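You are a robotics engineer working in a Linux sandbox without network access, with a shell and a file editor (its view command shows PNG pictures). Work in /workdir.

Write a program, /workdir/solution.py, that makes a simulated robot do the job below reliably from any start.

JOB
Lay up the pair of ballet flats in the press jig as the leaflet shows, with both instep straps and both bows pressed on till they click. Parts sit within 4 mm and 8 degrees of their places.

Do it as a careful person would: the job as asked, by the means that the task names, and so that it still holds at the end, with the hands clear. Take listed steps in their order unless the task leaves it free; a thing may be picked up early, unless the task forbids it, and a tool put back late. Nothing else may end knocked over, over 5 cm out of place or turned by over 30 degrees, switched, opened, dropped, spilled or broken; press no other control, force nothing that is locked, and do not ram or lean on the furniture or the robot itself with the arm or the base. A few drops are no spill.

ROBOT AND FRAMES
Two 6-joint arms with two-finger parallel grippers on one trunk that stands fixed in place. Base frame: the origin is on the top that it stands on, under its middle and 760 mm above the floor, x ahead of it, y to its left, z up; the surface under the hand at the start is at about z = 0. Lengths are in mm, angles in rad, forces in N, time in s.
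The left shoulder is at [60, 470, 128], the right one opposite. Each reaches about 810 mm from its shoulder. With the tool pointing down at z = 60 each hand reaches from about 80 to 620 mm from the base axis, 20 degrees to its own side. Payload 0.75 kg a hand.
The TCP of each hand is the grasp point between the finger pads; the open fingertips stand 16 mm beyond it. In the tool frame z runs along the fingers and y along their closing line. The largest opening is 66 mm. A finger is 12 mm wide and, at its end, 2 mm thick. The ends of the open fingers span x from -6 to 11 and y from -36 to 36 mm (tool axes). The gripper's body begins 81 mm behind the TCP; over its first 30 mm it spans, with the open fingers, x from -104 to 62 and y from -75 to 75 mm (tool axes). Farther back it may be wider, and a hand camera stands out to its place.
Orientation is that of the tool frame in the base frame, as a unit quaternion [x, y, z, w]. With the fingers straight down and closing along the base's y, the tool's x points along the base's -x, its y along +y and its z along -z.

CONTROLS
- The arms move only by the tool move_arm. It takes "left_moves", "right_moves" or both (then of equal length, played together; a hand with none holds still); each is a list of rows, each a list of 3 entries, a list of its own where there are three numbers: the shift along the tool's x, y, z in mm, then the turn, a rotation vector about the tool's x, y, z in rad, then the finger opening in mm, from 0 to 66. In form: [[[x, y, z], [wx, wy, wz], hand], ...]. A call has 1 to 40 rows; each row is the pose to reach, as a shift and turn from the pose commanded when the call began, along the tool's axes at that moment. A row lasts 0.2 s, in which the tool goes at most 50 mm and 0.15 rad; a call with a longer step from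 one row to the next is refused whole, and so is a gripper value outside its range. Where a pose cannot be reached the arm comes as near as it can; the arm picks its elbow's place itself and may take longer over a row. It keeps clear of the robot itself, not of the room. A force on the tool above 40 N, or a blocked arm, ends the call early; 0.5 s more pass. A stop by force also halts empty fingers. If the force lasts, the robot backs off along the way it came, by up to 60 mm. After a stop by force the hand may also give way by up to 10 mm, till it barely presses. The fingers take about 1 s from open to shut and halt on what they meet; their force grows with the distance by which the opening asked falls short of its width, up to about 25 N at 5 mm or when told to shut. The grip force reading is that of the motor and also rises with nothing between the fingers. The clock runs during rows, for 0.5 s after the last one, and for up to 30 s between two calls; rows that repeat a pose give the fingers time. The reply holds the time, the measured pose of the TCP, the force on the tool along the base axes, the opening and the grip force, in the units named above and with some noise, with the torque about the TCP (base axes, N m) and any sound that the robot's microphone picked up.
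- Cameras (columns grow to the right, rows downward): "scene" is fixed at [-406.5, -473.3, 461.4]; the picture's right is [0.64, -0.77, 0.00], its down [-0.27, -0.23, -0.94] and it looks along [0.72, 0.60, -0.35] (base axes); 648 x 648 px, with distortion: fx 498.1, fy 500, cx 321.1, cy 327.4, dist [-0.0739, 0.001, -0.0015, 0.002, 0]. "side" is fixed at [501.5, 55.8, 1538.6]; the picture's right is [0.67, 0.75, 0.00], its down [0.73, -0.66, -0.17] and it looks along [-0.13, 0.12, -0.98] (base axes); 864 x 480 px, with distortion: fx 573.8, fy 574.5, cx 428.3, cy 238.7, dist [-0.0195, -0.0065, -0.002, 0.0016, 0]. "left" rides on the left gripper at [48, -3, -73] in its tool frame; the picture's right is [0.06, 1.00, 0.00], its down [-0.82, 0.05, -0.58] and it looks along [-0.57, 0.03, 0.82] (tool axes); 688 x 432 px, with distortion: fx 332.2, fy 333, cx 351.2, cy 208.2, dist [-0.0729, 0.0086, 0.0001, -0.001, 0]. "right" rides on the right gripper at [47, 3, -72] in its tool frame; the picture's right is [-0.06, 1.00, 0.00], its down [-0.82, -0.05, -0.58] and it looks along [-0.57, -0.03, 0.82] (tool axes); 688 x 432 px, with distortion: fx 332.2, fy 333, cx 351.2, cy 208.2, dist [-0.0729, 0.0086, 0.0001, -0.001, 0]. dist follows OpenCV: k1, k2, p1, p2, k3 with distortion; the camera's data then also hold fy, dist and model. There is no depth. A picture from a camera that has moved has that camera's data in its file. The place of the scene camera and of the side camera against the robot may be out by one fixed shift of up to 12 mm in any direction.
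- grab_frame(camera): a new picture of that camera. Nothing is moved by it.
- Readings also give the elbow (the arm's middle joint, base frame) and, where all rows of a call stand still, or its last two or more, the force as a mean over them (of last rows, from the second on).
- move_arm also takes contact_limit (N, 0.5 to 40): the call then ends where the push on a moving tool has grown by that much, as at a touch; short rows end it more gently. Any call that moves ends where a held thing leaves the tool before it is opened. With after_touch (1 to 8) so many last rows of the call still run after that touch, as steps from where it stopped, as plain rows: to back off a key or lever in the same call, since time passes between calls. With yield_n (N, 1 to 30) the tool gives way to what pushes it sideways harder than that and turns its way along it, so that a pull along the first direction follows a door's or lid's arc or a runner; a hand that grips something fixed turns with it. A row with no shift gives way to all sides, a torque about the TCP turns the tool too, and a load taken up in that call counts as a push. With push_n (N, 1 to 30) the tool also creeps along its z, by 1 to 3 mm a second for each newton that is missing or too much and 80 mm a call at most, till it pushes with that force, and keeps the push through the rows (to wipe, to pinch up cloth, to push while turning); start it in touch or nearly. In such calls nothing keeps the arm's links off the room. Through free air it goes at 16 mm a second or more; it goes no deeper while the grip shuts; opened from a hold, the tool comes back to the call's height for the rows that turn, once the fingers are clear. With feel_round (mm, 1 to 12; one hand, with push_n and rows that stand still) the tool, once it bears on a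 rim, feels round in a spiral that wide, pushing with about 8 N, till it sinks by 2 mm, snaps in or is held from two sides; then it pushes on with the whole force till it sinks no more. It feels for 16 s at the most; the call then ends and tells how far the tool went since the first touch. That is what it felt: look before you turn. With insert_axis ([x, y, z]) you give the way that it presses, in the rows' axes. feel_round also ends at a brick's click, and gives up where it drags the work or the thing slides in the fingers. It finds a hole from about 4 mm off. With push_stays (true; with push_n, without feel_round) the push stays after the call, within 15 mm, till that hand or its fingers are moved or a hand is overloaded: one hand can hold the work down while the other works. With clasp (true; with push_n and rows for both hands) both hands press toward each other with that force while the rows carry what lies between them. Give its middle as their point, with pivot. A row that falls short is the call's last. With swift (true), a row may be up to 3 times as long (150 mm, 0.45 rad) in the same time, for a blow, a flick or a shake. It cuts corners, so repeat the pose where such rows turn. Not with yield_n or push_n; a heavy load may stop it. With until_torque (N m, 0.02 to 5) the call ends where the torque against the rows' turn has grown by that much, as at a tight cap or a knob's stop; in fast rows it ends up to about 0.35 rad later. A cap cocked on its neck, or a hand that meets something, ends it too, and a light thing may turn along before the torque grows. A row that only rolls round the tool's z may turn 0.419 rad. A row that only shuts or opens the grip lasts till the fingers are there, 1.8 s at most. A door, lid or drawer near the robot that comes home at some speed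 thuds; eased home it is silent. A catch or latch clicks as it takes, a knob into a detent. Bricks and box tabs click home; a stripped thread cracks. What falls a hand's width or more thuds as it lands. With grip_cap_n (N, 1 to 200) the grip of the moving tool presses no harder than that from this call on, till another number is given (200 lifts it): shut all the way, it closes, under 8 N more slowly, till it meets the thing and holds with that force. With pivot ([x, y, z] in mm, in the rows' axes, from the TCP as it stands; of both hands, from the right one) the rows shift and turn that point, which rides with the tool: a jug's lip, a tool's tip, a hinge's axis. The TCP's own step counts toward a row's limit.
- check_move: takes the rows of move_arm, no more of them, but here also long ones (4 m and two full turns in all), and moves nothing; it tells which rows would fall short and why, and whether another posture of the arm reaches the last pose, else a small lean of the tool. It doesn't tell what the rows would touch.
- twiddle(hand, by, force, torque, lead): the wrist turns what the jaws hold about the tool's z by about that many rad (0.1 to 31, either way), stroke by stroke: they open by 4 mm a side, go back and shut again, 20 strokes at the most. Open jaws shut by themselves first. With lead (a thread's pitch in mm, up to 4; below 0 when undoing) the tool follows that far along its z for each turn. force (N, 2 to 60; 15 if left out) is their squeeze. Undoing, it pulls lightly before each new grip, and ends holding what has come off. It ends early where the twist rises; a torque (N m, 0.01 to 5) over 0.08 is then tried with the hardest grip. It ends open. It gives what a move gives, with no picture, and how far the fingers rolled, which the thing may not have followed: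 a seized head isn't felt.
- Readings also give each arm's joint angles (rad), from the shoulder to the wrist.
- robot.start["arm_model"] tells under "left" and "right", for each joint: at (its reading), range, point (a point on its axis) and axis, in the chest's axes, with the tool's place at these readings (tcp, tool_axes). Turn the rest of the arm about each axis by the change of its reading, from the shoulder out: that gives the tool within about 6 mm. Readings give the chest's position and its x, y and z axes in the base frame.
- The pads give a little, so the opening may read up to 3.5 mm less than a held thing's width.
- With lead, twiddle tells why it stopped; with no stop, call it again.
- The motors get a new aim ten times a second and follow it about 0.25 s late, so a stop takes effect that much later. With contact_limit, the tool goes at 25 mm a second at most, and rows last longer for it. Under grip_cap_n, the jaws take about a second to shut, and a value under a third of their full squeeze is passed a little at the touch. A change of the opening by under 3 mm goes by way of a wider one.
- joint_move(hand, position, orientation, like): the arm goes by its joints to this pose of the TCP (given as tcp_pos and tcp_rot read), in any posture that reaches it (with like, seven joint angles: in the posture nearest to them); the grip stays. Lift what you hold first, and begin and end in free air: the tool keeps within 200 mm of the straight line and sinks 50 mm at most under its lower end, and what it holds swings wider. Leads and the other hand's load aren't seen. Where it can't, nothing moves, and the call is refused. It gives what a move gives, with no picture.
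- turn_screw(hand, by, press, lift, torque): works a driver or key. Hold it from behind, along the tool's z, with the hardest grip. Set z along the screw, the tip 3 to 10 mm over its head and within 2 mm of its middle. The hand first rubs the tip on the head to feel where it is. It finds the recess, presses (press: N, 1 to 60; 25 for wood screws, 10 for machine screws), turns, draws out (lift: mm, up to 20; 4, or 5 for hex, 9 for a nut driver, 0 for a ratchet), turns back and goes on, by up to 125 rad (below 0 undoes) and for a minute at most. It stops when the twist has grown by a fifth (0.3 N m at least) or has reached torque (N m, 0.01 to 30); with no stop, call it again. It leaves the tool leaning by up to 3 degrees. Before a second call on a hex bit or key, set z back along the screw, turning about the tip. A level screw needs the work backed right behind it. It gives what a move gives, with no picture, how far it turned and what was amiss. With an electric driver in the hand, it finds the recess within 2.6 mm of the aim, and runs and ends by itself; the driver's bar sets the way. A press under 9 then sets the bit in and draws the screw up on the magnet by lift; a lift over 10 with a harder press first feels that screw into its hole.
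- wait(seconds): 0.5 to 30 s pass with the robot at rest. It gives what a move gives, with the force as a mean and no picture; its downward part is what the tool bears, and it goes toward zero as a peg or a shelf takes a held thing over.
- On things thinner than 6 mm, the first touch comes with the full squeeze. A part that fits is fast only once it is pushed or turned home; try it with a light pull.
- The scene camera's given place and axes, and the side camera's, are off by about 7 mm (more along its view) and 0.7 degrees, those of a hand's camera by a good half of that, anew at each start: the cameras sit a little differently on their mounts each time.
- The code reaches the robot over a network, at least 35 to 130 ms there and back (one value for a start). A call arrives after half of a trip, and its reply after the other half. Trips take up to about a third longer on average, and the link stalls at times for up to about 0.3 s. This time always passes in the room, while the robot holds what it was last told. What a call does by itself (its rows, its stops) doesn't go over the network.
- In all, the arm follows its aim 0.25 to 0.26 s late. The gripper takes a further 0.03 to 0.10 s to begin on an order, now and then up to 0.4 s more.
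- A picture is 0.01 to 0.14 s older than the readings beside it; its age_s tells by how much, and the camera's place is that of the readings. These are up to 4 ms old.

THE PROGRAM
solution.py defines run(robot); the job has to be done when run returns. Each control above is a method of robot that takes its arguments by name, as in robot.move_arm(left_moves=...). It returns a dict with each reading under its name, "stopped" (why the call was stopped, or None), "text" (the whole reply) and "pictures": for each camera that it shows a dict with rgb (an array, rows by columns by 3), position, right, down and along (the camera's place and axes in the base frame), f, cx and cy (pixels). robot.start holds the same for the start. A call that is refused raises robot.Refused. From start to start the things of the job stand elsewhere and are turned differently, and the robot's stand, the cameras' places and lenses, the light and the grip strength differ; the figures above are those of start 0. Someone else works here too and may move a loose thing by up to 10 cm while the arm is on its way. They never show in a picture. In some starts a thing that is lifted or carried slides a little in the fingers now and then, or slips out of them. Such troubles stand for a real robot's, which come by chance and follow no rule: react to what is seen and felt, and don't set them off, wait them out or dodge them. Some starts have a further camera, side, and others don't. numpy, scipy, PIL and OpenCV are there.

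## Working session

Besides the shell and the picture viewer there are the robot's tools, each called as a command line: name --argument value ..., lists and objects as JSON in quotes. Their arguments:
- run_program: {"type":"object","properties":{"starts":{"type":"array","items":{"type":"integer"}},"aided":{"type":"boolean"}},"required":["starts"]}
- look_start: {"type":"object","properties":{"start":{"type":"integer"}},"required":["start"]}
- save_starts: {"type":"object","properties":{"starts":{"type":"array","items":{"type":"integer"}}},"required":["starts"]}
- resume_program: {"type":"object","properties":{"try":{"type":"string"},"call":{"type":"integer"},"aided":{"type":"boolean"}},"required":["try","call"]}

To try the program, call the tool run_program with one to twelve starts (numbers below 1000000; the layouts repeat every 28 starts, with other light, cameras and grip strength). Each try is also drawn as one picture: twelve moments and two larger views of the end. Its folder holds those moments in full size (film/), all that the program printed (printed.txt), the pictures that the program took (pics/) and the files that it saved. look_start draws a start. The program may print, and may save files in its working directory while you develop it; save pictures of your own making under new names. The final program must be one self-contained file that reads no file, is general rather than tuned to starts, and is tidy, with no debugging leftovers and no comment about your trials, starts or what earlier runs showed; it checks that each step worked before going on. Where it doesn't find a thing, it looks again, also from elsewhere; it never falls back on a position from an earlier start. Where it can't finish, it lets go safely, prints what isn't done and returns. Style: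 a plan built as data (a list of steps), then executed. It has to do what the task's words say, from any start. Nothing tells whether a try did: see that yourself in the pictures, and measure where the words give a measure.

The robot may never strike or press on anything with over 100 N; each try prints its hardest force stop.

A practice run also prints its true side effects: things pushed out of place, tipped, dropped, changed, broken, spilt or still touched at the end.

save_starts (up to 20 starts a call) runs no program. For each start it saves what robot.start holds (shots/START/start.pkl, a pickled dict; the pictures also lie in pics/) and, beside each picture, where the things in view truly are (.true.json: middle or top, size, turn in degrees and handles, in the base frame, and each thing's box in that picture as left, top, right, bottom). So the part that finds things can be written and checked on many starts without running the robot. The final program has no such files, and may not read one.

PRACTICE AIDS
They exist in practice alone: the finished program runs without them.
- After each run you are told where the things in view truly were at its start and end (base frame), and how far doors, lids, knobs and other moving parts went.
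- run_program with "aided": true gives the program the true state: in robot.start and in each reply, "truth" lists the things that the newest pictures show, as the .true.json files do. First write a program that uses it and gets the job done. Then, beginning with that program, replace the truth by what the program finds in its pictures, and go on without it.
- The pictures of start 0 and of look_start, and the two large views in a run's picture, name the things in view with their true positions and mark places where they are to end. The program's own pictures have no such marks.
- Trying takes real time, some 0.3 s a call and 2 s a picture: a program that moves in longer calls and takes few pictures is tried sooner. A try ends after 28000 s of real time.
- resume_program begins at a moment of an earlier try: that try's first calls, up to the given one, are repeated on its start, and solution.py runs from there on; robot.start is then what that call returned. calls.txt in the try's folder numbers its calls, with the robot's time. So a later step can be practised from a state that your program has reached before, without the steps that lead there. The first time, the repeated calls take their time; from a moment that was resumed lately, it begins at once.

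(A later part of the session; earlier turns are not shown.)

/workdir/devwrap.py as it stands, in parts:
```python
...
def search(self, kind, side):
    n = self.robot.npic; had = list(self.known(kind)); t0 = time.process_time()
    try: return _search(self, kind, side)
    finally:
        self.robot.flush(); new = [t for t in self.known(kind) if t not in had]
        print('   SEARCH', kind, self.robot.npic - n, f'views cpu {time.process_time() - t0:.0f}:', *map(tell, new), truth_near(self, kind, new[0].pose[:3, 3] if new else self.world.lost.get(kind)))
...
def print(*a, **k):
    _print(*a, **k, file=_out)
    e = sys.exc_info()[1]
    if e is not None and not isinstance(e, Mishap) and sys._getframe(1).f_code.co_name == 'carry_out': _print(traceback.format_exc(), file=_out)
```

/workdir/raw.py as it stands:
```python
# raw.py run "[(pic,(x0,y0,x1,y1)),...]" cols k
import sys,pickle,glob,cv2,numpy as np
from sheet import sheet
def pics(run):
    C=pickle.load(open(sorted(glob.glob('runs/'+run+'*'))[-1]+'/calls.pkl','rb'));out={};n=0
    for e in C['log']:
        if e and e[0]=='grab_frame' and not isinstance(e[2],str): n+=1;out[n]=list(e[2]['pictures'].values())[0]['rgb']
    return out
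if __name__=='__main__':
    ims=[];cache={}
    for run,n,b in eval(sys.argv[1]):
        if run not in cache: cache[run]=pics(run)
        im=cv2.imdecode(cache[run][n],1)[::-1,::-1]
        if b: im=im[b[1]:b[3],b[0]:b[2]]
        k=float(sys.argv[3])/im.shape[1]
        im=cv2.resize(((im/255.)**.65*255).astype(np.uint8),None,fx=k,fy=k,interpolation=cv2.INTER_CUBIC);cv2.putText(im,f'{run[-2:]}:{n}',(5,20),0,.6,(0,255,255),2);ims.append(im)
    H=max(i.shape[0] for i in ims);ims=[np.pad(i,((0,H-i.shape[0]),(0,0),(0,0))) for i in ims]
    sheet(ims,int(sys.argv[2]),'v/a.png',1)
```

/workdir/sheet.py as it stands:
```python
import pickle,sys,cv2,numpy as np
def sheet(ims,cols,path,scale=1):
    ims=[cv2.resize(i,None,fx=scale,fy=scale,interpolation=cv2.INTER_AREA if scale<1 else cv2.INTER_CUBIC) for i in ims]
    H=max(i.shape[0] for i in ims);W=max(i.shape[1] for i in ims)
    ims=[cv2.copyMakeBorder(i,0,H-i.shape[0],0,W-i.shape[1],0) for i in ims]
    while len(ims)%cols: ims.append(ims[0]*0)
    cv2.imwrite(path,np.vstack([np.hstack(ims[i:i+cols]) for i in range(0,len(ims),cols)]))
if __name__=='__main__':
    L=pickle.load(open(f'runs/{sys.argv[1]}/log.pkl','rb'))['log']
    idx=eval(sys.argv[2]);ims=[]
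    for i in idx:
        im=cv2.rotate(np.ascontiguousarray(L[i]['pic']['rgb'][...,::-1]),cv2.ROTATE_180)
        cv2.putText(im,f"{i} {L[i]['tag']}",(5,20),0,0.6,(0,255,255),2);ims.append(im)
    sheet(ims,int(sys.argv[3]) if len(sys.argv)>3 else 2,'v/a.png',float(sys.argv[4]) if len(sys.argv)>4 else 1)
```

```bash
cd /workdir && cat src/e_picture.py src/b_colours.py
```

```text
# ---------------------------------------------------------------- pictures and their edges

# The outline of the finger on the tool's +y side as its camera sees it, with the gripper shut, and what it hides.
FINGER_OUTLINE = np.array([(-25.9, 6.65, -50), (-2.04, -0.13, 15.23), (7.99, 0.17, 16.18), (16.46, 22.22, -29)])
FINGER_COVER = (np.vstack([(-29.6, 7.7, -60), FINGER_OUTLINE[1:], (-26, 60, -50)]),
                np.array([(24.7, 5, -45.3), (24.7, 120, -45.3), (-26, 120, -56), (-26, 6, -56)]))


def finger_points(points, opening):
    points = points + [0, opening / 2, 0]
    return points, points * [1, -1, 1]


def given_pose(data):
    axes = Rotation.from_matrix(np.array([data["right"], data["down"], data["along"]]).T)
    return pose(data["position"], axes.as_matrix())


class Picture:
    """A hand camera's picture, balanced so that the bench is a plain grey."""

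    def __init__(self, data, cast=None):
        self.matrix = np.array([[data["f"], 0, data["cx"]], [0, data.get("fy", data["f"]), data["cy"]], [0, 0, 1]])
        self.dist = np.array(data.get("dist", np.zeros(5)), float)
        self.focal = data["f"]
        self.size = np.array(data["rgb"].shape[1::-1])
        self.bench = self.bench_colour(data["rgb"])
        cast = self.bench if cast is None else cast
        self.rgb = np.asarray(data["rgb"], np.float32) * np.float32(cast.mean() / cast)
        self.clear = np.ones(self.rgb.shape[:2], np.uint8)

    @staticmethod
    def bench_colour(rgb):
        pixels = rgb[:rgb.shape[0] * 2 // 3:4, ::4].reshape(-1, 3).astype(float)
        plain = (np.abs(tint(pixels)) < 0.22).all(1) & (pixels.min(1) > 70) & (pixels.max(1) < 250)
        return np.median(pixels[plain], 0) if plain.sum() > 50 else np.full(3, 150.0)

    def hide_fingers(self, mount, opening):
        for corners in FINGER_COVER:
            border = np.linspace(corners, np.roll(corners, -1, 0), 12, axis=1).reshape(-1, 3)
            for points in finger_points(border, opening):
                cv2.fillPoly(self.clear, [self.pixels(carry(inv(mount), points)).round().astype(np.int32)], 0)
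        self.clear = cv2.erode(self.clear, np.ones((7, 7)), borderValue=0)

    def pixels(self, points):
        """Where points, given in the camera's frame, show."""
        depth = np.maximum(points[..., 2], 1e-3)
        x, y = np.clip(points[..., 0] / depth, -1.6, 1.6), np.clip(points[..., 1] / depth, -1.6, 1.6)
        k1, k2, p1, p2, k3 = self.dist.tolist()
        (fx, _, cx), (_, fy, cy), _ = self.matrix.tolist()
        r2 = x * x + y * y
        radial = 1 + r2 * (k1 + r2 * (k2 + r2 * k3)) + 2 * (p1 * y + p2 * x)
        return np.stack([(x * radial + p2 * r2) * fx + cx, (y * radial + p1 * r2) * fy + cy], -1)

    def rays(self, pixels):
        xy = cv2.undistortPoints(np.asarray(pixels, float).reshape(-1, 1, 2), self.matrix, self.dist)[:, 0]
        return np.c_[xy, np.ones(len(xy))]

    def sample(self, layer, points, method=cv2.INTER_NEAREST):
        """The values of a layer of the picture at these points; 0 outside of it."""
        shape = points.shape[:-1]
        if not points.size:
            return np.zeros(shape + layer.shape[2:], layer.dtype)
        uv = self.pixels(points).astype(np.float32).reshape(shape[0], -1, 2)
        return cv2.remap(layer, uv, None, method).reshape(shape + layer.shape[2:])

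    def shows(self, points):
        return self.sample(self.clear, points) > 0

    def colours(self, points):
        return self.sample(self.rgb, points, cv2.INTER_LINEAR)

    def layer(self, material):
        """From 0 to 1: how much each pixel looks like the material."""
        number, rgb = MATERIAL_NUMBER[material], cv2.blur(self.rgb, (2, 2))
        levels = np.linspace(-1.5, 1.5, 301)
        table = np.float32(likeness(np.stack(np.meshgrid(levels, levels), -1), number, 0.45))
        alike = cv2.remap(table, (tint(rgb) + 1.5) * 100, None, cv2.INTER_NEAREST)
        brightness, slack = MATERIALS[material][3:]
        off = (np.log((rgb[..., 0] + rgb[..., 1] + rgb[..., 2] + 24) / float(self.bench.sum() + 24)) - brightness) / slack
        return np.minimum(1.6 * alike * np.exp(-0.125 * (off * off) ** 2), 1) * self.clear


def tint(rgb):
    """Red and blue against green, as logarithms: nearly the same in light and shade."""
    return np.log((rgb[..., ::2] + 8) / (rgb[..., 1:2] + 8))


def likeness(tints, materials, slack=1.0):
    """From 0 to 1: how well tints fit the materials with these numbers."""
    centre, spread = MATERIAL_TABLE[materials, :2], slack * MATERIAL_TABLE[materials, 2:3]
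    hue = unit(centre)
    off = tints - centre
    along = (off * hue).sum(-1, keepdims=True)
    looser = spread + 0.3 * slack * np.linalg.norm(centre, axis=-1, keepdims=True)
    return np.exp(-0.5 * ((((off - along * hue) / spread) ** 2).sum(-1) + ((along / looser) ** 2)[..., 0]))


def cast_rays(pieces, rays):
    """The depth and the material that each ray meets first among meshes, each given with its points in view."""
    depth, material = np.full(len(rays), np.inf), np.full(len(rays), MATERIAL_NUMBER["bench"])
    for mesh, points in pieces:
        xy = points[:, :2] / np.maximum(points[:, 2:], 1e-3)
        near = np.flatnonzero(((rays[:, :2] >= xy.min(0)) & (rays[:, :2] <= xy.max(0))).all(1))
        if not len(near):
            continue
        a, b, c = points[mesh.faces].transpose(1, 0, 2)
        sides = np.stack([np.cross(a, b), np.cross(b, c), np.cross(c, a)])
        volume = (sides[0] * c).sum(1)
        shares = np.float32(rays[near]) @ np.float32(sides * np.sign(volume)[:, None]).transpose(0, 2, 1)
        ray, face = np.nonzero(shares.min(0) > 0)
        reach = np.abs(volume[face]) / shares[:, ray, face].sum(0)
        order = np.argsort(-reach)
        order = order[reach[order] < depth[near[ray[order]]]]
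        depth[near[ray[order]]] = reach[order]
        material[near[ray[order]]] = np.where(volume[face[order]] < 0, MATERIAL_NUMBER[mesh.material], MATERIAL_NUMBER[mesh.back])
    return depth, material


def pieces_of(meshes, T):
    return [(mesh, carry(T, mesh.points)) for mesh in meshes]


class Marks:
    """Points on a thing's outlines, in its own frame, with the materials inside and outside of each."""

    def __init__(self, points, tangents, inner, outer):
        self.points, self.tangents, self.inner, self.outer = points, tangents, inner, outer

    @classmethod
    def in_sight(cls, picture, meshes, T, others, most=260):
        """The marks of meshes at the pose T in the camera's frame that neither they nor the other pieces hide."""
        own, rows = pieces_of(meshes, T), []
        for mesh, points in (piece for piece in own if piece[0].marks):
            a, b, c = points[mesh.faces].transpose(1, 0, 2)
            facing = ((np.cross(a, b) * c).sum(1) < 0)[mesh.edge_faces]
            outline = (facing[:, 0] != facing[:, 1]) | (mesh.edge_faces[:, 0] == mesh.edge_faces[:, 1])
            edges = outline & (points[mesh.edges][..., 2] > 10).all(1)
            rows.append(points[np.c_[mesh.edges, mesh.edge_third][edges]])
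        start, end, third = np.vstack(rows).transpose(1, 0, 2)
        lengths = np.linalg.norm(end / end[:, 2:] - start / start[:, 2:], axis=1) * picture.focal
        total = np.r_[0, np.cumsum(np.minimum(lengths, 600))]
        stations = np.arange(1.0, total[-1], np.clip(total[-1] / most, 2.5, 8))
        k = np.searchsorted(total, stations, side="right") - 1
        points = start[k] + ((stations - total[k]) / np.diff(total)[k])[:, None] * (end - start)[k]
        shown = picture.shows(points)
        points, k = points[shown], k[shown]
        tangents = unit(end - start)[k]
        tangents *= np.where((np.cross(points, tangents) * third[k]).sum(1) > 0, -1, 1)[:, None]
        rays, normals = rays_and_normals(points, tangents)
        depth, material = cast_rays(own + others, np.vstack([rays + normals * k / picture.focal for k in (-0.05, -1.5, 1.5)]))
        depth, material = depth.reshape(3, -1), material.reshape(3, -1)
        keep = (depth[0] > points[:, 2] - 2.0) & (material[1] != material[2])
        keep &= np.isin(material[1], [MATERIAL_NUMBER[mesh.material] for mesh in meshes])
        keep &= (material[2] != MATERIAL_NUMBER["lining"]) | (material[1] != MATERIAL_NUMBER["pink"])
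        return cls(carry(inv(T), points[keep]), tangents[keep] @ T[:3, :3], material[1, keep], material[2, keep])

    @classmethod
    def of_fingers(cls, opening):
        shares = (np.linspace(0.1, 0.97, 30), np.linspace(0.15, 0.85, 8), np.linspace(0.03, 0.75, 24))
        sides = np.diff(FINGER_OUTLINE, axis=0)
        points = np.vstack([corner + share[:, None] * side for corner, side, share in zip(FINGER_OUTLINE, sides, shares)])
        tangents = np.repeat(unit(sides), [len(share) for share in shares], axis=0)
        count = 2 * len(points)
        return cls(np.vstack(finger_points(points, opening)), np.vstack([-tangents, tangents * [1, -1, 1]]),
                   np.full(count, MATERIAL_NUMBER["finger"]), np.full(count, MATERIAL_NUMBER["bench"]))

    def slopes(self, picture, T):
        """By how many pixels each mark moves outwards for a step of the thing in its own frame."""
        points = carry(T, self.points)
        _, normals = rays_and_normals(points, self.tangents @ T[:3, :3].T)
        pull = np.c_[normals[:, :2], -(normals * points).sum(1) / points[:, 2]] * picture.focal / points[:, 2:] @ T[:3, :3]
        return np.c_[pull, np.cross(self.points, pull)]

    def strengths(self, picture, T, reach):
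        """How much each pixel across the marks looks like their edge, and where exactly such an edge would lie."""
        rays, normals = rays_and_normals(carry(T, self.points), self.tangents @ T[:3, :3].T)
        along = np.c_[-normals[:, 1], normals[:, 0], normals[:, 2]] / picture.focal
        line = rays[:, None] + normals[:, None] * np.arange(-reach - 3, reach + 4)[None, :, None] / picture.focal
        profile = sum(picture.colours(line + along[:, None] * k) for k in (-1.2, 0, 1.2)) / 3
        slope = (profile[:, 2:] - profile[:, :-2]) / 2
        size, tints = np.linalg.norm(slope, axis=2), tint(profile)
        own, distinct = likeness(tints, self.inner[:, None]), 1 - likeness(MATERIAL_TABLE[self.outer, :2], self.inner)[:, None]
        fit = (0.15 + own[:, 1:-5]) * (0.5 + likeness(tints[:, 5:-1], self.outer[:, None])) / 1.72
        fit *= 1 - 0.85 * distinct ** 2 * own[:, 6:]
        brighter = (MATERIAL_TABLE[self.outer, 3] - MATERIAL_TABLE[self.inner, 3])[:, None]
        fit *= np.where((np.abs(brighter) > 0.33) & (slope[:, 2:-2].sum(2) * brighter < 0), 0.15 + 0.7 * distinct ** 4, 1.0)
        low, middle, high = size[:, 1:-3], size[:, 2:-2], size[:, 3:-1]
        fit *= (middle >= low) & (middle > high) & (middle > 2.5) & picture.shows(line[:, 3:-3])
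        offsets = np.arange(-reach, reach + 1) + 0.5 * (low - high) / np.minimum(low - 2 * middle + high, -1e-6)
        return np.minimum(fit * middle / (middle + 12) / 0.35, 1.5), offsets

    def edges(self, picture, T, reach):
        """For each mark how many pixels outwards its likeliest edge lies, and a weight from 0 to 1."""
        strength, offsets = self.strengths(picture, T, reach)
        best = (strength * np.exp(-0.5 * (np.arange(-reach, reach + 1) / (0.8 * reach)) ** 2)).argmax(1)
        index = np.arange(len(best))
        weight = np.minimum(strength[index, best], 1)
        return np.where(weight > 0, offsets[index, best], 0), weight


def rays_and_normals(points, tangents):
    return points / points[:, 2:], np.c_[unit(np.cross(points, tangents)[:, :2]), np.zeros(len(points))]


def settle_on_edges(slopes, offsets, weights, prior, before, softness):
    """The step that lays marks on their edges, given the step already taken from a prior; and the marks' weights."""
    step = np.zeros(6)
    for _ in range(4):
        robust = weights / (1 + ((offsets - slopes @ step) / softness) ** 2) ** 2
        step = np.linalg.solve(slopes.T @ (slopes * robust[:, None]) + prior, slopes.T @ (robust * offsets) - prior @ before)
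        softness = max(0.8 * softness, 1.0)
    return step, robust


def fit_mount(views, mount):
    """Where the camera truly sits in the tool's frame, from pictures of the fingers at several openings."""
    prior, found = np.diag(np.repeat([5.0, 0.012], 3) ** -2.0), []
    for shift in itertools.product((-9, -4.5, 0, 4.5, 9), repeat=3):
        T = inv(mount) @ pose(shift)
        for reach, trust in ((24, 20), (12, 4), (6, 0.2), (3, 0.2), (3, 0.2)):
            parts = [(marks.slopes(picture, T), *marks.edges(picture, T, reach)) for picture, marks in views]
            slopes, offsets, weights = (np.concatenate(part) for part in zip(*parts))
            step, robust = settle_on_edges(slopes, offsets, weights, trust * prior, pose_step(mount @ T), reach)
            T = T @ step_pose(step)
        found.append((robust.mean(), inv(T)))
    return max(found, key=lambda entry: entry[0])[1]


class Fit:
    """A thing's pose in a picture, found by its edges near an expected pose that has the given covariance."""

    def __init__(self, picture, meshes, expected, covariance, others, dice):
        self.pose, self.quality, self.weakest, self.count = expected, 0.0, 0.0, 0
        prior = np.linalg.inv(covariance)
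        marks = Marks.in_sight(picture, meshes, expected, others)
        if len(marks.points) < 12:
            return
        slopes = marks.slopes(picture, expected)
        doubt = np.sqrt(np.percentile(((slopes @ covariance) * slopes).sum(1), 90))
        if doubt > 1.0:
            self.pose = expected @ step_pose(self.search(picture, marks, slopes, covariance, doubt, dice))
        for reach, anew in ((4, doubt > 1.0), (3, doubt > 4.0), (2, False)):
            if anew:
                marks = Marks.in_sight(picture, meshes, self.pose, others)
                if len(marks.points) < 12:
                    return
            slopes, (offsets, weights) = marks.slopes(picture, self.pose), marks.edges(picture, self.pose, reach)
            step, robust = settle_on_edges(slopes, offsets, weights, prior, pose_step(inv(expected) @ self.pose), 0.6 * reach)
            self.pose = self.pose @ step_pose(step)
        left = offsets - slopes @ step
        self.marks, self.count = marks, len(left)
        slack = np.hypot(0.85, 0.18 * picture.focal / carry(self.pose, marks.points)[:, 2])
        shown = np.minimum(weights / 0.4, 1) * np.exp(-0.5 * (left / slack) ** 2)
        facing = (unit(slopes[:, :2]) @ circle(1, steps=12).T) ** 6
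        self.quality = shown.mean()
        self.weakest = ((shown @ facing + 0.5 * self.quality) / (facing.sum(0) + 0.5)).min()
        self.information = slopes.T @ (slopes * robust[:, None])
        self.pull = slopes.T @ (robust * left)

    def search(self, picture, marks, slopes, covariance, doubt, dice):
        """The best of many steps, drawn ever closer round the best ones so far."""
        reach = int(min(3 * doubt + 3, 60))
        strength = np.float32(marks.strengths(picture, self.pose, reach)[0])
        every = max(len(slopes) // 120, 1)
        strength, scaled = strength[::every], slopes[::every] @ np.linalg.cholesky(covariance)
        rows, best, blur = np.arange(len(scaled)), np.zeros((1, 6)), max(doubt / 3, 1.0)
        for turn in range(4 + int(np.log2(blur) * 2)):
            layer = gaussian_filter1d(maximum_filter1d(strength, 2 * int(blur / 2) + 1, axis=1), blur, axis=1, mode="constant")
            layer /= np.percentile(layer.max(1), 75) + 1e-6
            shape = np.linalg.inv(np.eye(6) + (turn > 0) * scaled.T @ scaled / len(scaled) / blur ** 2 / 2)
            tries = best[dice.integers(len(best), size=900)] + dice.normal(size=(900, 6)) @ np.linalg.cholesky(shape).T
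            tries[:len(best)], tries[-1] = best, 0
            place = np.clip(np.rint(tries @ scaled.T).astype(int) + reach, 0, 2 * reach)
            score = layer[rows, place].mean(1) - 0.004 * (tries ** 2).sum(1)
            best, blur = tries[np.argsort(-score)[:max(40 >> turn, 6)]], max(0.65 * blur, 0.8)
        return np.linalg.cholesky(covariance) @ best[0]


# ---------------------------------------------------------------- materials

# Red and blue against green with their spread, and the brightness against the bench with its spread; all logarithms.
MATERIALS = {
    "bench": (0.00, 0.00, 0.10, 0.00, 0.40),
    "plate": (-0.01, 0.05, 0.10, -0.20, 0.30),
    "rubber": (-0.06, 0.08, 0.10, -0.60, 0.20),
    "finger": (0.02, 0.04, 0.12, -1.60, 0.40),
    "paper": (0.03, 0.01, 0.10, 0.15, 0.30),
    "print": (0.02, 0.02, 0.14, -0.30, 0.30),
    "heel": (0.38, -0.27, 0.11, -0.90, 0.35),
    "sole": (0.20, -0.31, 0.09, -0.20, 0.40),
    "pocket": (0.21, -0.32, 0.11, -0.55, 0.40),
    "wood": (0.22, -0.30, 0.09, -0.30, 0.40),
    "steel": (-0.03, 0.05, 0.13, -0.50, 0.25),
    "cushion": (-0.45, -0.22, 0.12, -0.25, 0.40),
    "insole": (0.075, -0.10, 0.07, 0.12, 0.30),
    "window": (0.22, -0.29, 0.16, -0.50, 0.40),
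    "gel": (-0.73, 0.41, 0.18, -0.30, 0.40),
    "pink": (0.74, 0.20, 0.16, -0.55, 0.55),
    "lining": (0.21, -0.12, 0.16, -0.80, 0.40),
    "piping": (0.16, 0.03, 0.14, 0.15, 0.30),
    "gold": (0.26, -0.80, 0.22, -0.65, 0.60),
    "ribbon": (0.02, 0.01, 0.08, 0.15, 0.15),
}
MATERIAL_NUMBER = {name: number for number, name in enumerate(MATERIALS)}
MATERIAL_TABLE = np.array(list(MATERIALS.values()))
```

```bash
cd /workdir && cat lg.sh; ./lg.sh 030_start103 "STEP heel" 70 220 | head -90; cat rp.py; ls runs/030_start103
```

```text
# lg.sh run from-pattern lines
f=$(ls -d runs/$1* | tail -1)/log.txt
awk -v p="$2" '$0~p{f=1} f' $f | sed -e 's/look_with_load/lwl/; s/np.float64//g; s/the commanded pose is now the measured one//g' | cut -c1-${4:-190} | head -${3:-80}
STEP heel 1 call 69 real 279 cpu 49
     hold left cost 0.8 [7.0, 0.0, 1.8, 5.5, 0.0, 45.6, 12.0] lean 0
   pic21 c73 pick<pick heel:0.99/140/3/3
     c76 approach off [-0.   0.5  0.4] yaw -2.5 trim [-1 -1  1  0 -1 -2] F3
   pic22 c77 pick<pick heel:0.97/203/4/4
     c78 open 58 -> 58.1 moved [-0.7 -0.7 -2.7] F1
     c81 approach off [ 0.2  0.  -0.6] yaw -0.3 trim [ 0 -1  2 -1 -3 -2] F4
     c82 l lower  tip [537.6 454.5   3.2] off [-0.1  0.1  0.8] dq [ 0 -2  1  0  0  1] F2 w58.1
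     c83 l lower  tip [537.4 454.2   2. ] off [-0.3 -0.2  0.3] dq [ 1 -3  5 -1 -4  2] F3 w58.1
     c84 open 0 -> 44.7 moved [-0.4 -0.6 -1.5] F5
     c86 l rise   tip [536.7 453.4  40.3] off [-0.2 -0.4 -0.2] dq [ 1  1 -1  0  2  7] F-5 w44.7
   pic23 c91 lwl<bring_near jig:0.88/210/3/3 sole:0.89/87/2/2 upper:0.80/166/1/1 heel*:0.93/177/1/1
     c94 approach off [ 0.6  0.7 -0.1] yaw 2.0 trim [-1 -2  4 -2 -5  0] F3
   pic24 c95 lwl<line_up jig:0.82/208/2/2 sole:0.84/105/2/2 heel*:0.96/181/0/0
     c98 approach off [-0.2 -0.6  0.1] yaw -0.3 trim [-3  1 -1  3  1 -4] F4
     c101 approach off [ 0.5  0.1 -0.1] yaw 2.1 trim [-2  1 -2 -1  2  0] F2
     c102 l lower  tip [247.2 149.   16.4] off [-0.1 -0.9  0.7] dq [ 2  0 -3 -2  1 -1] F4 w44.7
   pic25 c104 lwl<put jig:0.85/199/1/1 sole:0.78/111/1/1 heel*:0.91/178/0/0
     c105 open 56 -> 55.9 moved [-0.6 -0.2 -0.3] F3
     c107 l rise   tip [246.6 148.7  51.6] off [ 0.  -0.2  1. ] dq [ 0 -2 -1  1  2  0] F-6 w55.9
     c108 open 66 -> 65.8 moved [-0.5 -0.3  0.5] F-5
   pic26 c111 look_closely<looks_round jig:0.82/356/3/3 upper:0.62/179/2/2 sole:0.79/115/1/1 sole:0.91/89/4/4 heel:0.88/142/3/3
   pic27 c114 look_closely<looks_round jig:0.83/327/3/3 heel:0.74/141/6/6
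   sits heel True 2 0.5 1.3 TRUE [248.0, 152.0, 17.0] 0.0 tilt 0
   TRUE heel [248.0, 152.0, 17.0] yaw -90.0 tilt 0 [10.0, 24.0] est [239.9 150.   10.8] -0.2 1.0
STEP heel -1 call 114 real 331 cpu 51
   RELAY heel+1 top() [ 213.5 -429.5    3.7] yaw -86 lean 0 q0.86
     hold right cost 1.8 [0.0, 0.0, 1.0, 5.5, 1.6, 49.6, 12.0] lean 16
   pic28 c118 pick<pick tray:0.90/110/4/4 gel:0.99/58/0/0 cushion:0.61/37/0/0 shank:0.00/0/0/0 heel:0.91/130/1/1
     c121 approach off [ 0.9 -0.  -0.3] yaw -2.7 trim [-2  0  0  1 -3  0] F4
   pic29 c122 pick<pick shank:0.97/65/0/0 heel:0.95/188/1/1
     c123 open 62 -> 61.9 moved [-0.7  0.5 -0.6] F2
     c124 r lower  tip [ 213.6 -429.2    4. ] off [ 0.2 -0.1  0.6] dq [ 0  0 -3 -1  4 -3] F3 w61.9
     c125 open 0 -> 48.9 moved [-0.4 -0.1 -0.8] F7
     c127 r rise   tip [ 213.7 -428.2   42.8] off [ 0.6  1.2 -0.3] dq [ 4  5 -3  1 -1  6] F-5 w48.9
   pic30 c130 lwl<bring_near tray:0.97/104/1/1 cushion:0.95/79/1/1 gel:0.99/55/0/0 shank:0.83/36/3/3 heel*:0.98/171/1/1
     c133 approach off [ 0.3  0.5 -0.6] yaw -0.8 trim [ 1  2  0 -2 -3  4] F2
   pic31 c134 lwl<line_up heel*:0.97/170/0/0
     c137 approach off [ 0.2 -0.8  0.2] yaw 3.9 trim [-2  2 -1 -1 -2 -2] F2
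     c140 approach off [-0.   0.2  0.4] yaw -6.4 trim [ 0  3 -3 -1  1  4] F3
     c141 r lower  tip [ 289.9 -480.1    3.5] off [-0.2  0.4  0.5] dq [ 3 -1 -1  0  3  5] F4 w48.9
   pic32 c143 lwl<put heel*:0.95/170/0/0
     c144 open 60 -> 59.6 moved [ 0.7  0.1 -0.9] F3
     c146 r rise   tip [ 291.4 -478.8   37.7] off [0.9 1.1 0.3] dq [ 1  2 -4  4  2 -3] F-6 w59.6
     c147 open 66 -> 65.6 moved [ 0.5 -0.3  0.7] F-4
     hold right cost 0.1 [7.0, 0.0, 1.8, 5.5, 0.0, 45.6, 12.0] lean 0
   pic33 c150 pick<pick tray:1.00/30/1/1 cushion:0.96/105/2/2 shank:0.96/31/0/0 heel:0.98/136/0/0
     c153 approach off [ 0.  -0.7  0.6] yaw 0.2 trim [-2  0 -2  0  1  0] F4
   pic34 c154 pick<pick heel:0.99/192/0/0
     c155 open 58 -> 57.6 moved [ 0.1  1.1 -1. ] F2
     c156 r lower  tip [ 297.2 -480.1    3.2] off [ 0.5 -0.3  0.2] dq [-1 -1  0  0 -2 -2] F3 w57.6
     c157 open 0 -> 44.8 moved [-0.4  0.3 -1.1] F5
     c159 r rise   tip [ 297.5 -480.    42.5] off [ 0.8 -0.3  0.4] dq [-1  2 -3  0  2  0] F-5 w44.8
   !! 160 joint_move ['stopped (right hand): the held thing left the tool; ']
lay right heel: a move was stopped (stopped (right hand): the held thing left the tool; )
   LOST heel [357. -92. 103.]
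     c163 r rise   tip [353.7 -91.8 123.6] off [-0.3  0.   1. ] dq [ 2  1 -6 -3  8  6] F-4 w0.0
     c164 open 66 -> 66.0 moved [0.1 0.1 1. ] F-2
     strays 1 heel+1 top(0, 48) [389.3 -71.4  17.7] yaw 74 lean 20 q0.83; heel+1 top() [394.1 -66.4   1.1] yaw 77 lean 24 q0.65; heel+1 top(48, 0) [390.7 -70.4  16.3] yaw 164 lean 25 q0.62; heel+1 top(-48, 0) [386.8 -74.
   pic35 c167 search<search sole:0.73/101/1/1 jig:0.71/138/3/3 upper:0.70/89/0/0 sole:0.78/85/1/1 bow:0.79/69/0/0
   pic36 c170 look_closely<looks_round sole:0.68/167/3/3 jig:0.77/166/5/5 upper:0.97/47/0/0 heel:0.90/14/1/1
   pic37 c173 look_closely<looks_round sole:0.86/86/1/1
     strays 3 heel+1 top() [393.8 -71.7  14. ] yaw 77 lean 26 q0.91; heel+1 top(0, 48) [391.4 -73.1  14.4] yaw 74 lean 22 q0.90; heel+1 top(0, 48) [389.9 -71.7  14.3] yaw 74 lean 22 q0.90; heel+1 top() [390.9 -72.4  14.4
   pic38 c176 look_closely<looks_round jig:0.90/164/3/3 sole:0.64/71/1/1 upper:0.73/118/1/1 sole:0.81/75/1/1 heel:0.87/35/0/0
   SEARCH heel 4 views cpu 8: heel+1 top() [390.  -71.3  14.4] yaw 77 lean 26 q0.90 TRUE [400.0, -69.0, 13.0] 256.0 tilt 154
     hold right cost 2.8 [7.0, 0.0, 1.8, 5.5, 0.0, 45.6, 12.0] lean 3
   pic39 c179 pick<pick sole:0.70/74/0/0 jig:0.77/144/4/4 upper:0.78/64/1/1 heel:0.89/121/1/1
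     c182 approach off [-0.6 -0.2 -1.2] yaw 0.2 trim [ 0  2 -2 -1  3  1] F3
   pic40 c183 pick<pick sole:0.93/60/2/2 heel:0.90/174/1/1
     c184 open 58 -> 58.0 moved [-0.4  0.7 -2.2] F2
# offline replay of a dev run
import glob,pickle,sys,time,os,builtins
_src=''.join(open(f).read() for f in sorted(glob.glob('/workdir/src/*.py')))
_dev=open('/workdir/devwrap.py').read().split('_print = print')[0]
open('/workdir/_all.py','w').write(_src+'\n'+_dev)
exec(compile(_src+'\n'+_dev,'/workdir/_all.py','exec'))
from sheet import sheet
DRAW=False;VERBOSE=False
def rundir(name): return sorted(glob.glob(f'/workdir/runs/{name}*'))[-1]
def decode(r):
    r=dict(r)
    if r.get('pictures'): r['pictures']={k:dict(v,rgb=np.ascontiguousarray(cv2.imdecode(v['rgb'],1)[...,::-1])) for k,v in r['pictures'].items()}
    return r
class Done(BaseException): pass
class Fake:
    class Refused(Exception): pass
    def __init__(s,C,n=0): s.start=C['start'];s.log=C['log'];s.i=n
    def __getattr__(s,name):
        if name.startswith('__'): raise AttributeError(name)
        def call(**kw):
            if s.i>=len(s.log): raise Done
            if s.log[s.i][0]!=name:
                if name=='grab_frame':
                    while s.log[s.i][0]!=name: s.i+=1
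                else: return s.last
            nm,k,r=s.log[s.i];s.i+=1
            if isinstance(r,str): raise s.Refused(r)
            if name!='grab_frame': s.last=r
            return decode(r)
        return call
def state(name,step):
    d=rundir(name);C=pickle.load(open(d+'/calls.pkl','rb'));S=pickle.load(open(d+'/snaps.pkl','rb'))
    f=Fake(C);spy=Spy(f);w=Worker(spy);restore(w,S[step]);f.i=spy.n;return w,C
def sights_of(w,C,calls=None):
    """all pictures of a run as sights: {picture number: (sight, call index, truth)}"""
    out={};n=0;last=C['start']
    for i,e in enumerate(C['log']):
        if e is None: continue
        nm,kw,r=e
        if isinstance(r,str): continue
        if nm=='grab_frame':
            n+=1
            if calls is None or n in calls:
                h=kw['camera'];S=Sight(w.world,h,inverse(h,pose(last[h+'_tcp_pos'],Rotation.from_quat(last[h+'_tcp_rot']).as_matrix())),Picture(decode(r)['pictures'][h],w.casts[h]),last[h+'_gripper_width'],w.dice);S.truth=r.get('truth');S.call=i+1;out[n]=S
        else: last=r
    return out
def zoom(S,things,box,k=4,wire=False,rot=True):
    x0,y0,x1,y1=box;W,H=S.picture.size
    im=np.clip(S.picture.rgb[...,::-1],0,255).astype(np.uint8)[::-1,::-1][y0:y1,x0:x1]
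    im=cv2.resize(((im/255.)**.7*255).astype(np.uint8),None,fx=k,fy=k,interpolation=cv2.INTER_CUBIC)
    def px(p): return ((np.array([W-1,H-1])-S.picture.pixels(p)-[x0,y0])+.5)*k-.5
    for t in things:
        T=S.expected(t)
        m=Marks.in_sight(S.picture,t.meshes,T,S.others(t),most=600)
        for u in px(carry(T,m.points)): cv2.circle(im,(int(u[0]*8),int(u[1]*8)),9,(0,255,0),-1,cv2.LINE_AA,3)
    return im
calls.pkl
calls.txt
film
film.png
log.txt
o021.jpg
o022.jpg
o023.jpg
o024.jpg
o025.jpg
o026.jpg
o027.jpg
o028.jpg
o029.jpg
o030.jpg
o031.jpg
o032.jpg
o033.jpg
o034.jpg
o035.jpg
o036.jpg
o037.jpg
o038.jpg
o039.jpg
o040.jpg
o041.jpg
o042.jpg
o043.jpg
o044.jpg
o045.jpg
o046.jpg
o047.jpg
o048.jpg
o049.jpg
o050.jpg
o051.jpg
o052.jpg
o053.jpg
o054.jpg
o055.jpg
o056.jpg
o057.jpg
o058.jpg
o059.jpg
o060.jpg
o061.jpg
o062.jpg
o063.jpg
o064.jpg
o065.jpg
o066.jpg
o067.jpg
o068.jpg
o069.jpg
o070.jpg
o071.jpg
o072.jpg
o073.jpg
o074.jpg
o075.jpg
o076.jpg
o077.jpg
o078.jpg
o079.jpg
o080.jpg
o081.jpg
o082.jpg
o083.jpg
o084.jpg
o085.jpg
o086.jpg
o087.jpg
o088.jpg
o089.jpg
o090.jpg
o091.jpg
o092.jpg
o093.jpg
o094.jpg
o095.jpg
o096.jpg
o097.jpg
o098.jpg
o099.jpg
o100.jpg
o101.jpg
o102.jpg
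o103.jpg
o104.jpg
o105.jpg
o106.jpg
o107.jpg
o108.jpg
o109.jpg
o110.jpg
o111.jpg
o112.jpg
o113.jpg
o114.jpg
o115.jpg
o116.jpg
o117.jpg
o118.jpg
o119.jpg
o120.jpg
o121.jpg
o122.jpg
o123.jpg
o124.jpg
o125.jpg
o126.jpg
o127.jpg
o128.jpg
o129.jpg
o130.jpg
o131.jpg
o132.jpg
o133.jpg
o134.jpg
o135.jpg
o136.jpg
o137.jpg
o138.jpg
o139.jpg
o140.jpg
o141.jpg
o142.jpg
o143.jpg
o144.jpg
o145.jpg
o146.jpg
o147.jpg
o148.jpg
o149.jpg
o150.jpg
o151.jpg
o152.jpg
o153.jpg
o154.jpg
o155.jpg
o156.jpg
o157.jpg
o158.jpg
o159.jpg
o160.jpg
o161.jpg
o162.jpg
o163.jpg
o164.jpg
o165.jpg
o166.jpg
o167.jpg
o168.jpg
o169.jpg
o170.jpg
o171.jpg
o172.jpg
o173.jpg
o174.jpg
o175.jpg
o176.jpg
o177.jpg
o178.jpg
o179.jpg
o180.jpg
o181.jpg
o182.jpg
o183.jpg
o184.jpg
o185.jpg
o186.jpg
o187.jpg
o188.jpg
o189.jpg
o190.jpg
o191.jpg
o192.jpg
o193.jpg
o194.jpg
o195.jpg
o196.jpg
o197.jpg
o198.jpg
o199.jpg
o200.jpg
o201.jpg
o202.jpg
o203.jpg
o204.jpg
o205.jpg
o206.jpg
o207.jpg
o208.jpg
o209.jpg
o210.jpg
o211.jpg
o212.jpg
o213.jpg
o214.jpg
o215.jpg
o216.jpg
o217.jpg
o218.jpg
o219.jpg
o220.jpg
o221.jpg
o222.jpg
o223.jpg
o224.jpg
o225.jpg
o226.jpg
o227.jpg
o228.jpg
o229.jpg
o230.jpg
o231.jpg
o232.jpg
o233.jpg
o234.jpg
o235.jpg
o236.jpg
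o237.jpg
o238.jpg
o239.jpg
o240.jpg
o241.jpg
o242.jpg
o243.jpg
o244.jpg
o245.jpg
o246.jpg
o247.jpg
o248.jpg
o249.jpg
o250.jpg
o251.jpg
o252.jpg
o253.jpg
o254.jpg
o255.jpg
o256.jpg
o257.jpg
o258.jpg
o259.jpg
o260.jpg
o261.jpg
o262.jpg
o263.jpg
o264.jpg
o265.jpg
o266.jpg
o267.jpg
o268.jpg
o269.jpg
o270.jpg
o271.jpg
o272.jpg
o273.jpg
o274.jpg
o275.jpg
o276.jpg
o277.jpg
o278.jpg
o279.jpg
o280.jpg
o281.jpg
o282.jpg
o283.jpg
o284.jpg
o285.jpg
o286.jpg
o287.jpg
o288.jpg
o289.jpg
o290.jpg
o291.jpg
o292.jpg
o293.jpg
o294.jpg
o295.jpg
o296.jpg
o297.jpg
o298.jpg
o299.jpg
o300.jpg
o301.jpg
o302.jpg
o303.jpg
o304.jpg
o305.jpg
o306.jpg
o307.jpg
o308.jpg
o309.jpg
o310.jpg
o311.jpg
o312.jpg
o313.jpg
o314.jpg
o315.jpg
o316.jpg
o317.jpg
o318.jpg
o319.jpg
o320.jpg
o321.jpg
o322.jpg
o323.jpg
o324.jpg
o325.jpg
o326.jpg
o327.jpg
o328.jpg
o329.jpg
o330.jpg
o331.jpg
o332.jpg
o333.jpg
o334.jpg
o335.jpg
o336.jpg
o337.jpg
o338.jpg
o339.jpg
o340.jpg
o341.jpg
o342.jpg
o343.jpg
o344.jpg
o345.jpg
o346.jpg
o347.jpg
o348.jpg
o349.jpg
o350.jpg
o351.jpg
o352.jpg
o353.jpg
o354.jpg
o355.jpg
o356.jpg
o357.jpg
o358.jpg
o359.jpg
o360.jpg
o361.jpg
o362.jpg
o363.jpg
o364.jpg
o365.jpg
o366.jpg
o367.jpg
o368.jpg
o369.jpg
o370.jpg
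o371.jpg
o372.jpg
o373.jpg
o374.jpg
o375.jpg
o376.jpg
o377.jpg
o378.jpg
o379.jpg
o380.jpg
o381.jpg
o382.jpg
o383.jpg
o384.jpg
o385.jpg
o386.jpg
o387.jpg
o388.jpg
o389.jpg
o390.jpg
pics
printed.txt
records.pkl
snaps.pkl
solution.py
```

```bash
cd /workdir && python3 raw.py "[('030_start103',n,(180,60,520,330)) for n in (21,22,25,26,34,38,39,40,41,42,43,44)]" 4 320
```

```text
(no output)
```

View /workdir/v/a.png

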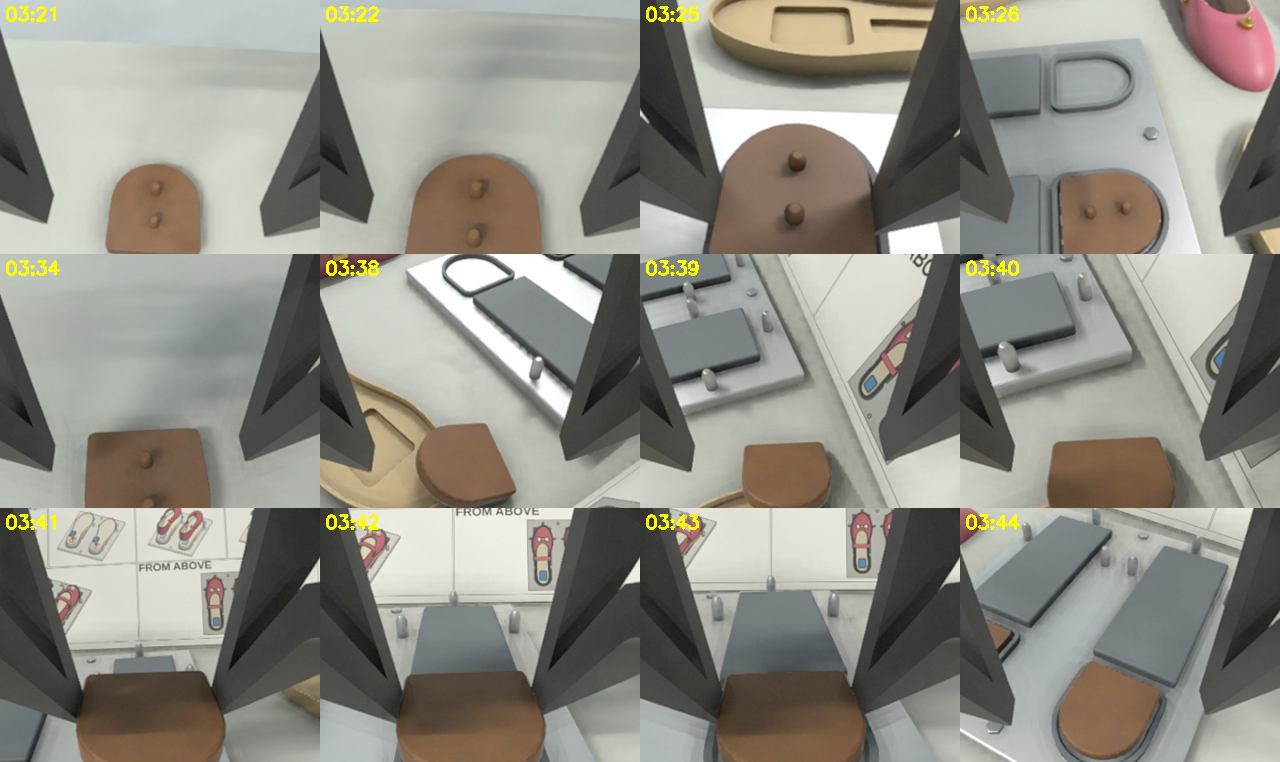

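```bash
cd /workdir && grep -H "SEARCH" runs/0{2,3}*/log.txt | python3 -c "
import sys,re,collections
D=collections.defaultdict(list)
for l in sys.stdin:
    m=re.search(r'runs/(\S+?)/log.txt:\s+SEARCH (\w+) .*TRUE .* tilt (\d+)',l)
    if m: D[m[2]].append((int(m[3]),m[1][:3]+'_'+m[1][9:]))
for k,v in D.items():
    v=sorted(set(v));print(k,len(v),'flat',sum(t<15 for t,_ in v),[x for x in v if x[0]>=15])
"; cat devwrap.py | head -150; du -sh runs; df -h . | tail -1
```

```text
bow 26 flat 20 [(90, '020_46'), (90, '027_87'), (180, '027_86'), (180, '028_104'), (180, '030_113'), (180, '030_115')]
heel 24 flat 20 [(17, '025_84'), (24, '028_98'), (25, '025_84'), (154, '030_103')]
sole 28 flat 21 [(17, '028_103'), (24, '023_70'), (29, '025_85'), (30, '023_70'), (35, '023_72'), (35, '028_99'), (47, '023_67')]
cushion 29 flat 19 [(16, '025_91'), (20, '025_91'), (27, '025_84'), (28, '030_113'), (40, '027_87'), (97, '030_107'), (122, '025_87'), (135, '030_107'), (180, '027_90'), (180, '030_116')]
shank 33 flat 29 [(15, '030_118'), (43, '030_114'), (180, '029_110'), (180, '030_116')]
strap 20 flat 17 [(42, '030_108'), (90, '025_85'), (90, '030_116')]
insole 18 flat 15 [(29, '023_68'), (180, '025_86'), (180, '027_86')]
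upper 25 flat 18 [(16, '023_73'), (16, '028_104'), (20, '030_113'), (28, '027_86'), (28, '027_97'), (51, '030_114'), (176, '023_71')]
gel 18 flat 14 [(30, '027_86'), (32, '030_113'), (39, '025_88'), (180, '027_91')]


# ================= dev only
import pickle, time, os, sys, traceback
np.set_printoptions(precision=2, suppress=True, linewidth=220)
NAMES = {'low heel': 'heel', 'steel shank': 'shank', 'forefoot cushion': 'cushion', 'gel heel pad': 'gel', 'instep strap': 'strap', 'white bow': 'bow'}
class Spy:
    def __init__(s, robot):
        s.robot, s.start, s.Refused, s.log, s.n, s.truth, s.sight, s.npic = robot, robot.start, robot.Refused, [], 0, None, None, 0
        s.worker, s.step, s.dropped = None, None, {}
        s.dice = np.random.default_rng(int(abs(robot.start['left_tcp_pos'][0] * 1000 + robot.start['right_tcp_pos'][1] * 10)) + globals().get('SEED', 0))
    def __getattr__(s, name):
        if name.startswith('__'): raise AttributeError(name)
        def call(**kw):
            s.flush()
            s.n += 1
            try: r = getattr(s.robot, name)(**kw)
            except s.Refused as e:
                s.log.append((name, kw, str(e))); print('   REFUSED', s.n, name, e); raise
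            if r.get('truth'): s.truth = r['truth']
            if name == 'grab_frame' and 'heard' in r['text']: print('   !! heard in picture', s.n)
            c = dict(r)
            if name == 'grab_frame':
                s.npic += 1
                c['pictures'] = {k: dict(v, rgb=cv2.imencode('.jpg', v['rgb'][..., ::-1], [1, 97, cv2.IMWRITE_JPEG_SAMPLING_FACTOR, cv2.IMWRITE_JPEG_SAMPLING_FACTOR_444])[1]) for k, v in r['pictures'].items()}
            else:
                extra = [l for l in r['text'].split('\n') if not l.startswith(('left_', 'right_', 'chest', 'clock', 'left joints', 'right joints', 'truth', 'stops so far'))]
                if extra or r['stopped']: print('   !!', s.n, name, extra or r['stopped'])
            s.log.append((name, kw, c))
            return r
        return call
    def flush(s):
        if s.sight is not None:
            S, n, tag = s.sight; s.sight = None
            print(f'   pic{n} c{s.n} {tag} ' + ' '.join(f"{t.kind}{'*' if t is S.load else ''}:{f.quality:.2f}/{f.count}/{f.surprise:.0f}/{f.jump:.0f}" for t, f in S.fits.items()))
            if DRAW: RECORDS.append(record(S, n, tag, s))
            if DRAW: cv2.imwrite(f'o{n:03d}.jpg', overlay_of(S, f'{n} {tag}'), [1, 90])
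RECORDS = []
def record(S, n, tag, spy):
    items = []
    for t in S.things:
        if S.share_shown(t) > 0.02:
            f = S.fits.get(t); items.append(dict(kind=t.kind, side=t.side, topple=t.topple, T=S.expected(t), q=f.quality if f else 0, n=f.count if f else 0, held=bool(t.holder), sur=getattr(f, 'surprise', 99), covered=t.covered))
    return dict(n=n, call=spy.n, tag=tag, cast=S.cast, mount=S.world.mounts[S.hand], opening=S.opening, items=items, camera=S.camera)
def overlay_of(S, txt):
    im = np.ascontiguousarray(np.clip(S.picture.rgb[..., ::-1], 0, 255).astype(np.uint8))
    for t, f in S.fits.items():
        if f.count:
            for u in S.picture.pixels(carry(f.pose, f.marks.points))[::2]:
                cv2.circle(im, (int(u[0] * 8), int(u[1] * 8)), 5, (0, 255, 255) if t is S.load else (0, 255, 0), -1, cv2.LINE_AA, 3)
    im = cv2.rotate(im, cv2.ROTATE_180); cv2.putText(im, txt, (5, 20), 0, 0.6, (0, 255, 255), 2); return im
DRAW = True
VERBOSE = True
_look, _send, _open = Worker.look, Arm.send, Arm.set_opening
def look(self, arm, *a, **k):
    S = _look(self, arm, *a, **k); S.load = arm.load; S.cast = self.casts[arm.hand]; S.opening = arm.width; self.robot.sight = (S, self.robot.npic, sys._getframe(1).f_code.co_name + '<' + sys._getframe(2).f_code.co_name); return S
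def send(self, q):
    try: _send(self, q)
    finally:
        if VERBOSE and sys._getframe(1).f_code.co_name in ('lower', 'rise'):
            T = self.tool; want = self.world.tool(self.hand, q)
            print(f'     c{self.robot.n} {self.hand[0]} {sys._getframe(1).f_code.co_name:6s} tip', carry(T, FINGERTIP).round(1), 'off', (T[:3, 3] - want[:3, 3]).round(1), 'dq', ((self.q - q) * 1000).round().astype(int), f'F{self.push:.0f} w{self.width:.1f}')
def opening(self, w):
    T0 = self.tool; _open(self, w)
    if VERBOSE: print(f'     c{self.robot.n} open {w:.0f} -> {self.width:.1f} moved', (self.tool[:3, 3] - T0[:3, 3]).round(1), f'F{self.push:.0f}')
_lose = World.lose
def lose(self, thing, around): print('   LOST', thing.kind, np.round(around)); _lose(self, thing, around)
def tell(t): return f'{t.kind}{t.side:+d} top{t.topple} {carry(t.pose, (0, 0, t.size[2] / 2)).round(1)} yaw {np.degrees(heading(t.pose)):.0f} lean {np.degrees(lean(t.pose)):.0f} q{t.quality:.2f}'
def truth_near(w, kind, p):
    c = [e for k, e in true_things(w.robot.truth) if k == kind]
    if not c or p is None: return ''
    e = min(c, key=lambda e: np.hypot(*(np.array(e['centre'][:2]) - p[:2])))
    return f"TRUE {e['centre']} {e['yaw'] + 90} tilt {e['tilt']}"
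_search = Worker.search
def search(self, kind, side):
    n = self.robot.npic; had = list(self.known(kind)); t0 = time.process_time()
    try: return _search(self, kind, side)
    finally:
        self.robot.flush(); new = [t for t in self.known(kind) if t not in had]
        print('   SEARCH', kind, self.robot.npic - n, f'views cpu {time.process_time() - t0:.0f}:', *map(tell, new), truth_near(self, kind, new[0].pose[:3, 3] if new else self.world.lost.get(kind)))
_strays = strays
def strays(sights, kind, side, within):
    out = _strays(sights, kind, side, within)
    if out: print('     strays', len(sights), *[tell(t) + ';' for t in out[:4]])
    return out
_relay = Worker.relay
def relay(self, thing, target): print('   RELAY', tell(thing)); _relay(self, thing, target)
_pick = Worker.pick
def pick(self, thing, hold):
    print('     hold', hold.arm.hand, f'cost {hold.cost:.1f}', np.round(hold.grip, 1).tolist(), 'lean %.0f' % np.degrees(np.pi - lean(thing.pose @ hold.tool)))
    w = self; d = w.robot.dice; hold.arm.doom = None
    if d.random() < (DROPS.get(thing.kind, 0) if isinstance(DROPS, dict) else DROPS) and getattr(w.robot, 'dropped', {}).get(w.robot.step, 0) < DROPS_A_STEP: hold.arm.doom = d.choice(DROP_AT)
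    _pick(self, thing, hold)
World.lose, Worker.search, Worker.relay, Worker.pick = lose, search, relay, pick
DROPS, DROPS_A_STEP, DROP_AT = 0, 1, ['lift', 'lift', 'way', 'way', 'over']
def drop(arm, how):
    d = arm.robot.dice; arm.doom = None
    arm.robot.dropped = dict(getattr(arm.robot, 'dropped', {})); arm.robot.dropped[arm.robot.step] = arm.robot.dropped.get(arm.robot.step, 0) + 1
    T = arm.tool @ pose(FINGERTIP) @ pose(rotation=rot_y(d.normal() * (0.25 if arm.load.size[0] < 100 else 0.06))) @ pose(-FINGERTIP)
    q = arm.within_reach(T)
    if q is not None: _send(arm, q)
    print('   DROP', arm.load.kind, how, carry(arm.tool, FINGERTIP).round())
    _open(arm, arm.width + 6); _open(arm, 0)
    raise Mishap('dropped on purpose')
_rise, _travel, _line_up = Arm.rise, Arm.travel, Worker.line_up
def rise(self, by):
    _rise(self, by)
    if self.load and getattr(self, 'doom', None) == 'lift': drop(self, 'lift')
def travel(self, goal):
    if self.load and getattr(self, 'doom', None) == 'way':
        T0, T1 = self.tool, self.world.tool(self.hand, goal); u = self.robot.dice.uniform(0.2, 1)
        T = self.world.tool(self.hand, self.q + u * (goal - self.q)); self.doom = None
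        self.go_near(raised(T, max(0, 85 - T[2, 3]))); drop(self, 'way')
    _travel(self, goal)
def line_up(self, arm, aim, from_afar):
    _line_up(self, arm, aim, from_afar)
    if getattr(arm, 'doom', None) == 'over': drop(arm, 'over')
Arm.rise, Arm.travel, Worker.line_up = rise, travel, line_up
_appr = Arm.approach
def approach(self, T, *a, **k):
    _appr(self, T, *a, **k)
    if VERBOSE: print(f'     c{self.robot.n} approach off', (self.tool[:3, 3] - T[:3, 3]).round(1), 'yaw %.1f' % (1000 * wrap(heading(self.tool) - heading(T))), 'trim', (self.trims[self.backwards, JOINTS] * 1000).round().astype(int), f'F{self.push:.0f}')
_sits = Worker.sits
def sits(self, thing, aim, slack, arm=None):
    n = self.robot.npic; r = _sits(self, thing, aim, slack, arm); self.robot.flush()
    print('   sits', thing.kind, r, self.robot.npic - n, '%.1f %.1f' % misfit(thing, thing.pose, aim.turned_to(thing).target), truth_near(self, thing.kind, thing.pose[:3, 3])); return r
Worker.sits = sits
Worker.look, Arm.send, Arm.set_opening, Arm.approach = look, send, opening, approach
def true_things(truth):
    out = []
    for t in truth or []:
        n = t['name']; k = NAMES.get(n) or n.split()[-1]
        out.append((k, t))
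    return out
def show_truth(w, kind, side):
    t = w.laid.get((kind, side))
    if t is None or not w.robot.truth: return
    c = [e for k, e in true_things(w.robot.truth) if k == kind]
    if c:
        e = min(c, key=lambda e: np.hypot(*(np.array(e['centre'][:2]) - t.pose[:2, 3])))
        print('   TRUE', kind, e['centre'], 'yaw', e['yaw'], 'tilt', e.get('tilt'), e.get('foot_top_z'), 'est', t.pose[:3, 3].round(1), '%.1f %.1f' % (np.degrees(heading(t.pose)), np.degrees(lean(t.pose))))
def dump(w):
    spy = w.robot
    w.robot = None
    for a in w.arms.values(): a.robot = None
    b = {'worker': {k: v for k, v in w.__dict__.items() if k not in ('world', 'arms', 'laid')},
         'world': {k: v for k, v in w.world.__dict__.items() if k != 'things'}, 'things': [t.__dict__ for t in w.world.things],
         'laid': {k: w.world.things.index(t) for k, t in w.laid.items() if t in w.world.things},
         'arms': {h: {k: v for k, v in a.__dict__.items() if k not in ('world', 'load', 'hold')} for h, a in w.arms.items()}, 'n': spy.n, 'npic': spy.npic}
    b = pickle.dumps(b)
11G	runs
/dev/vda        252G   13G   69G  16% /
```

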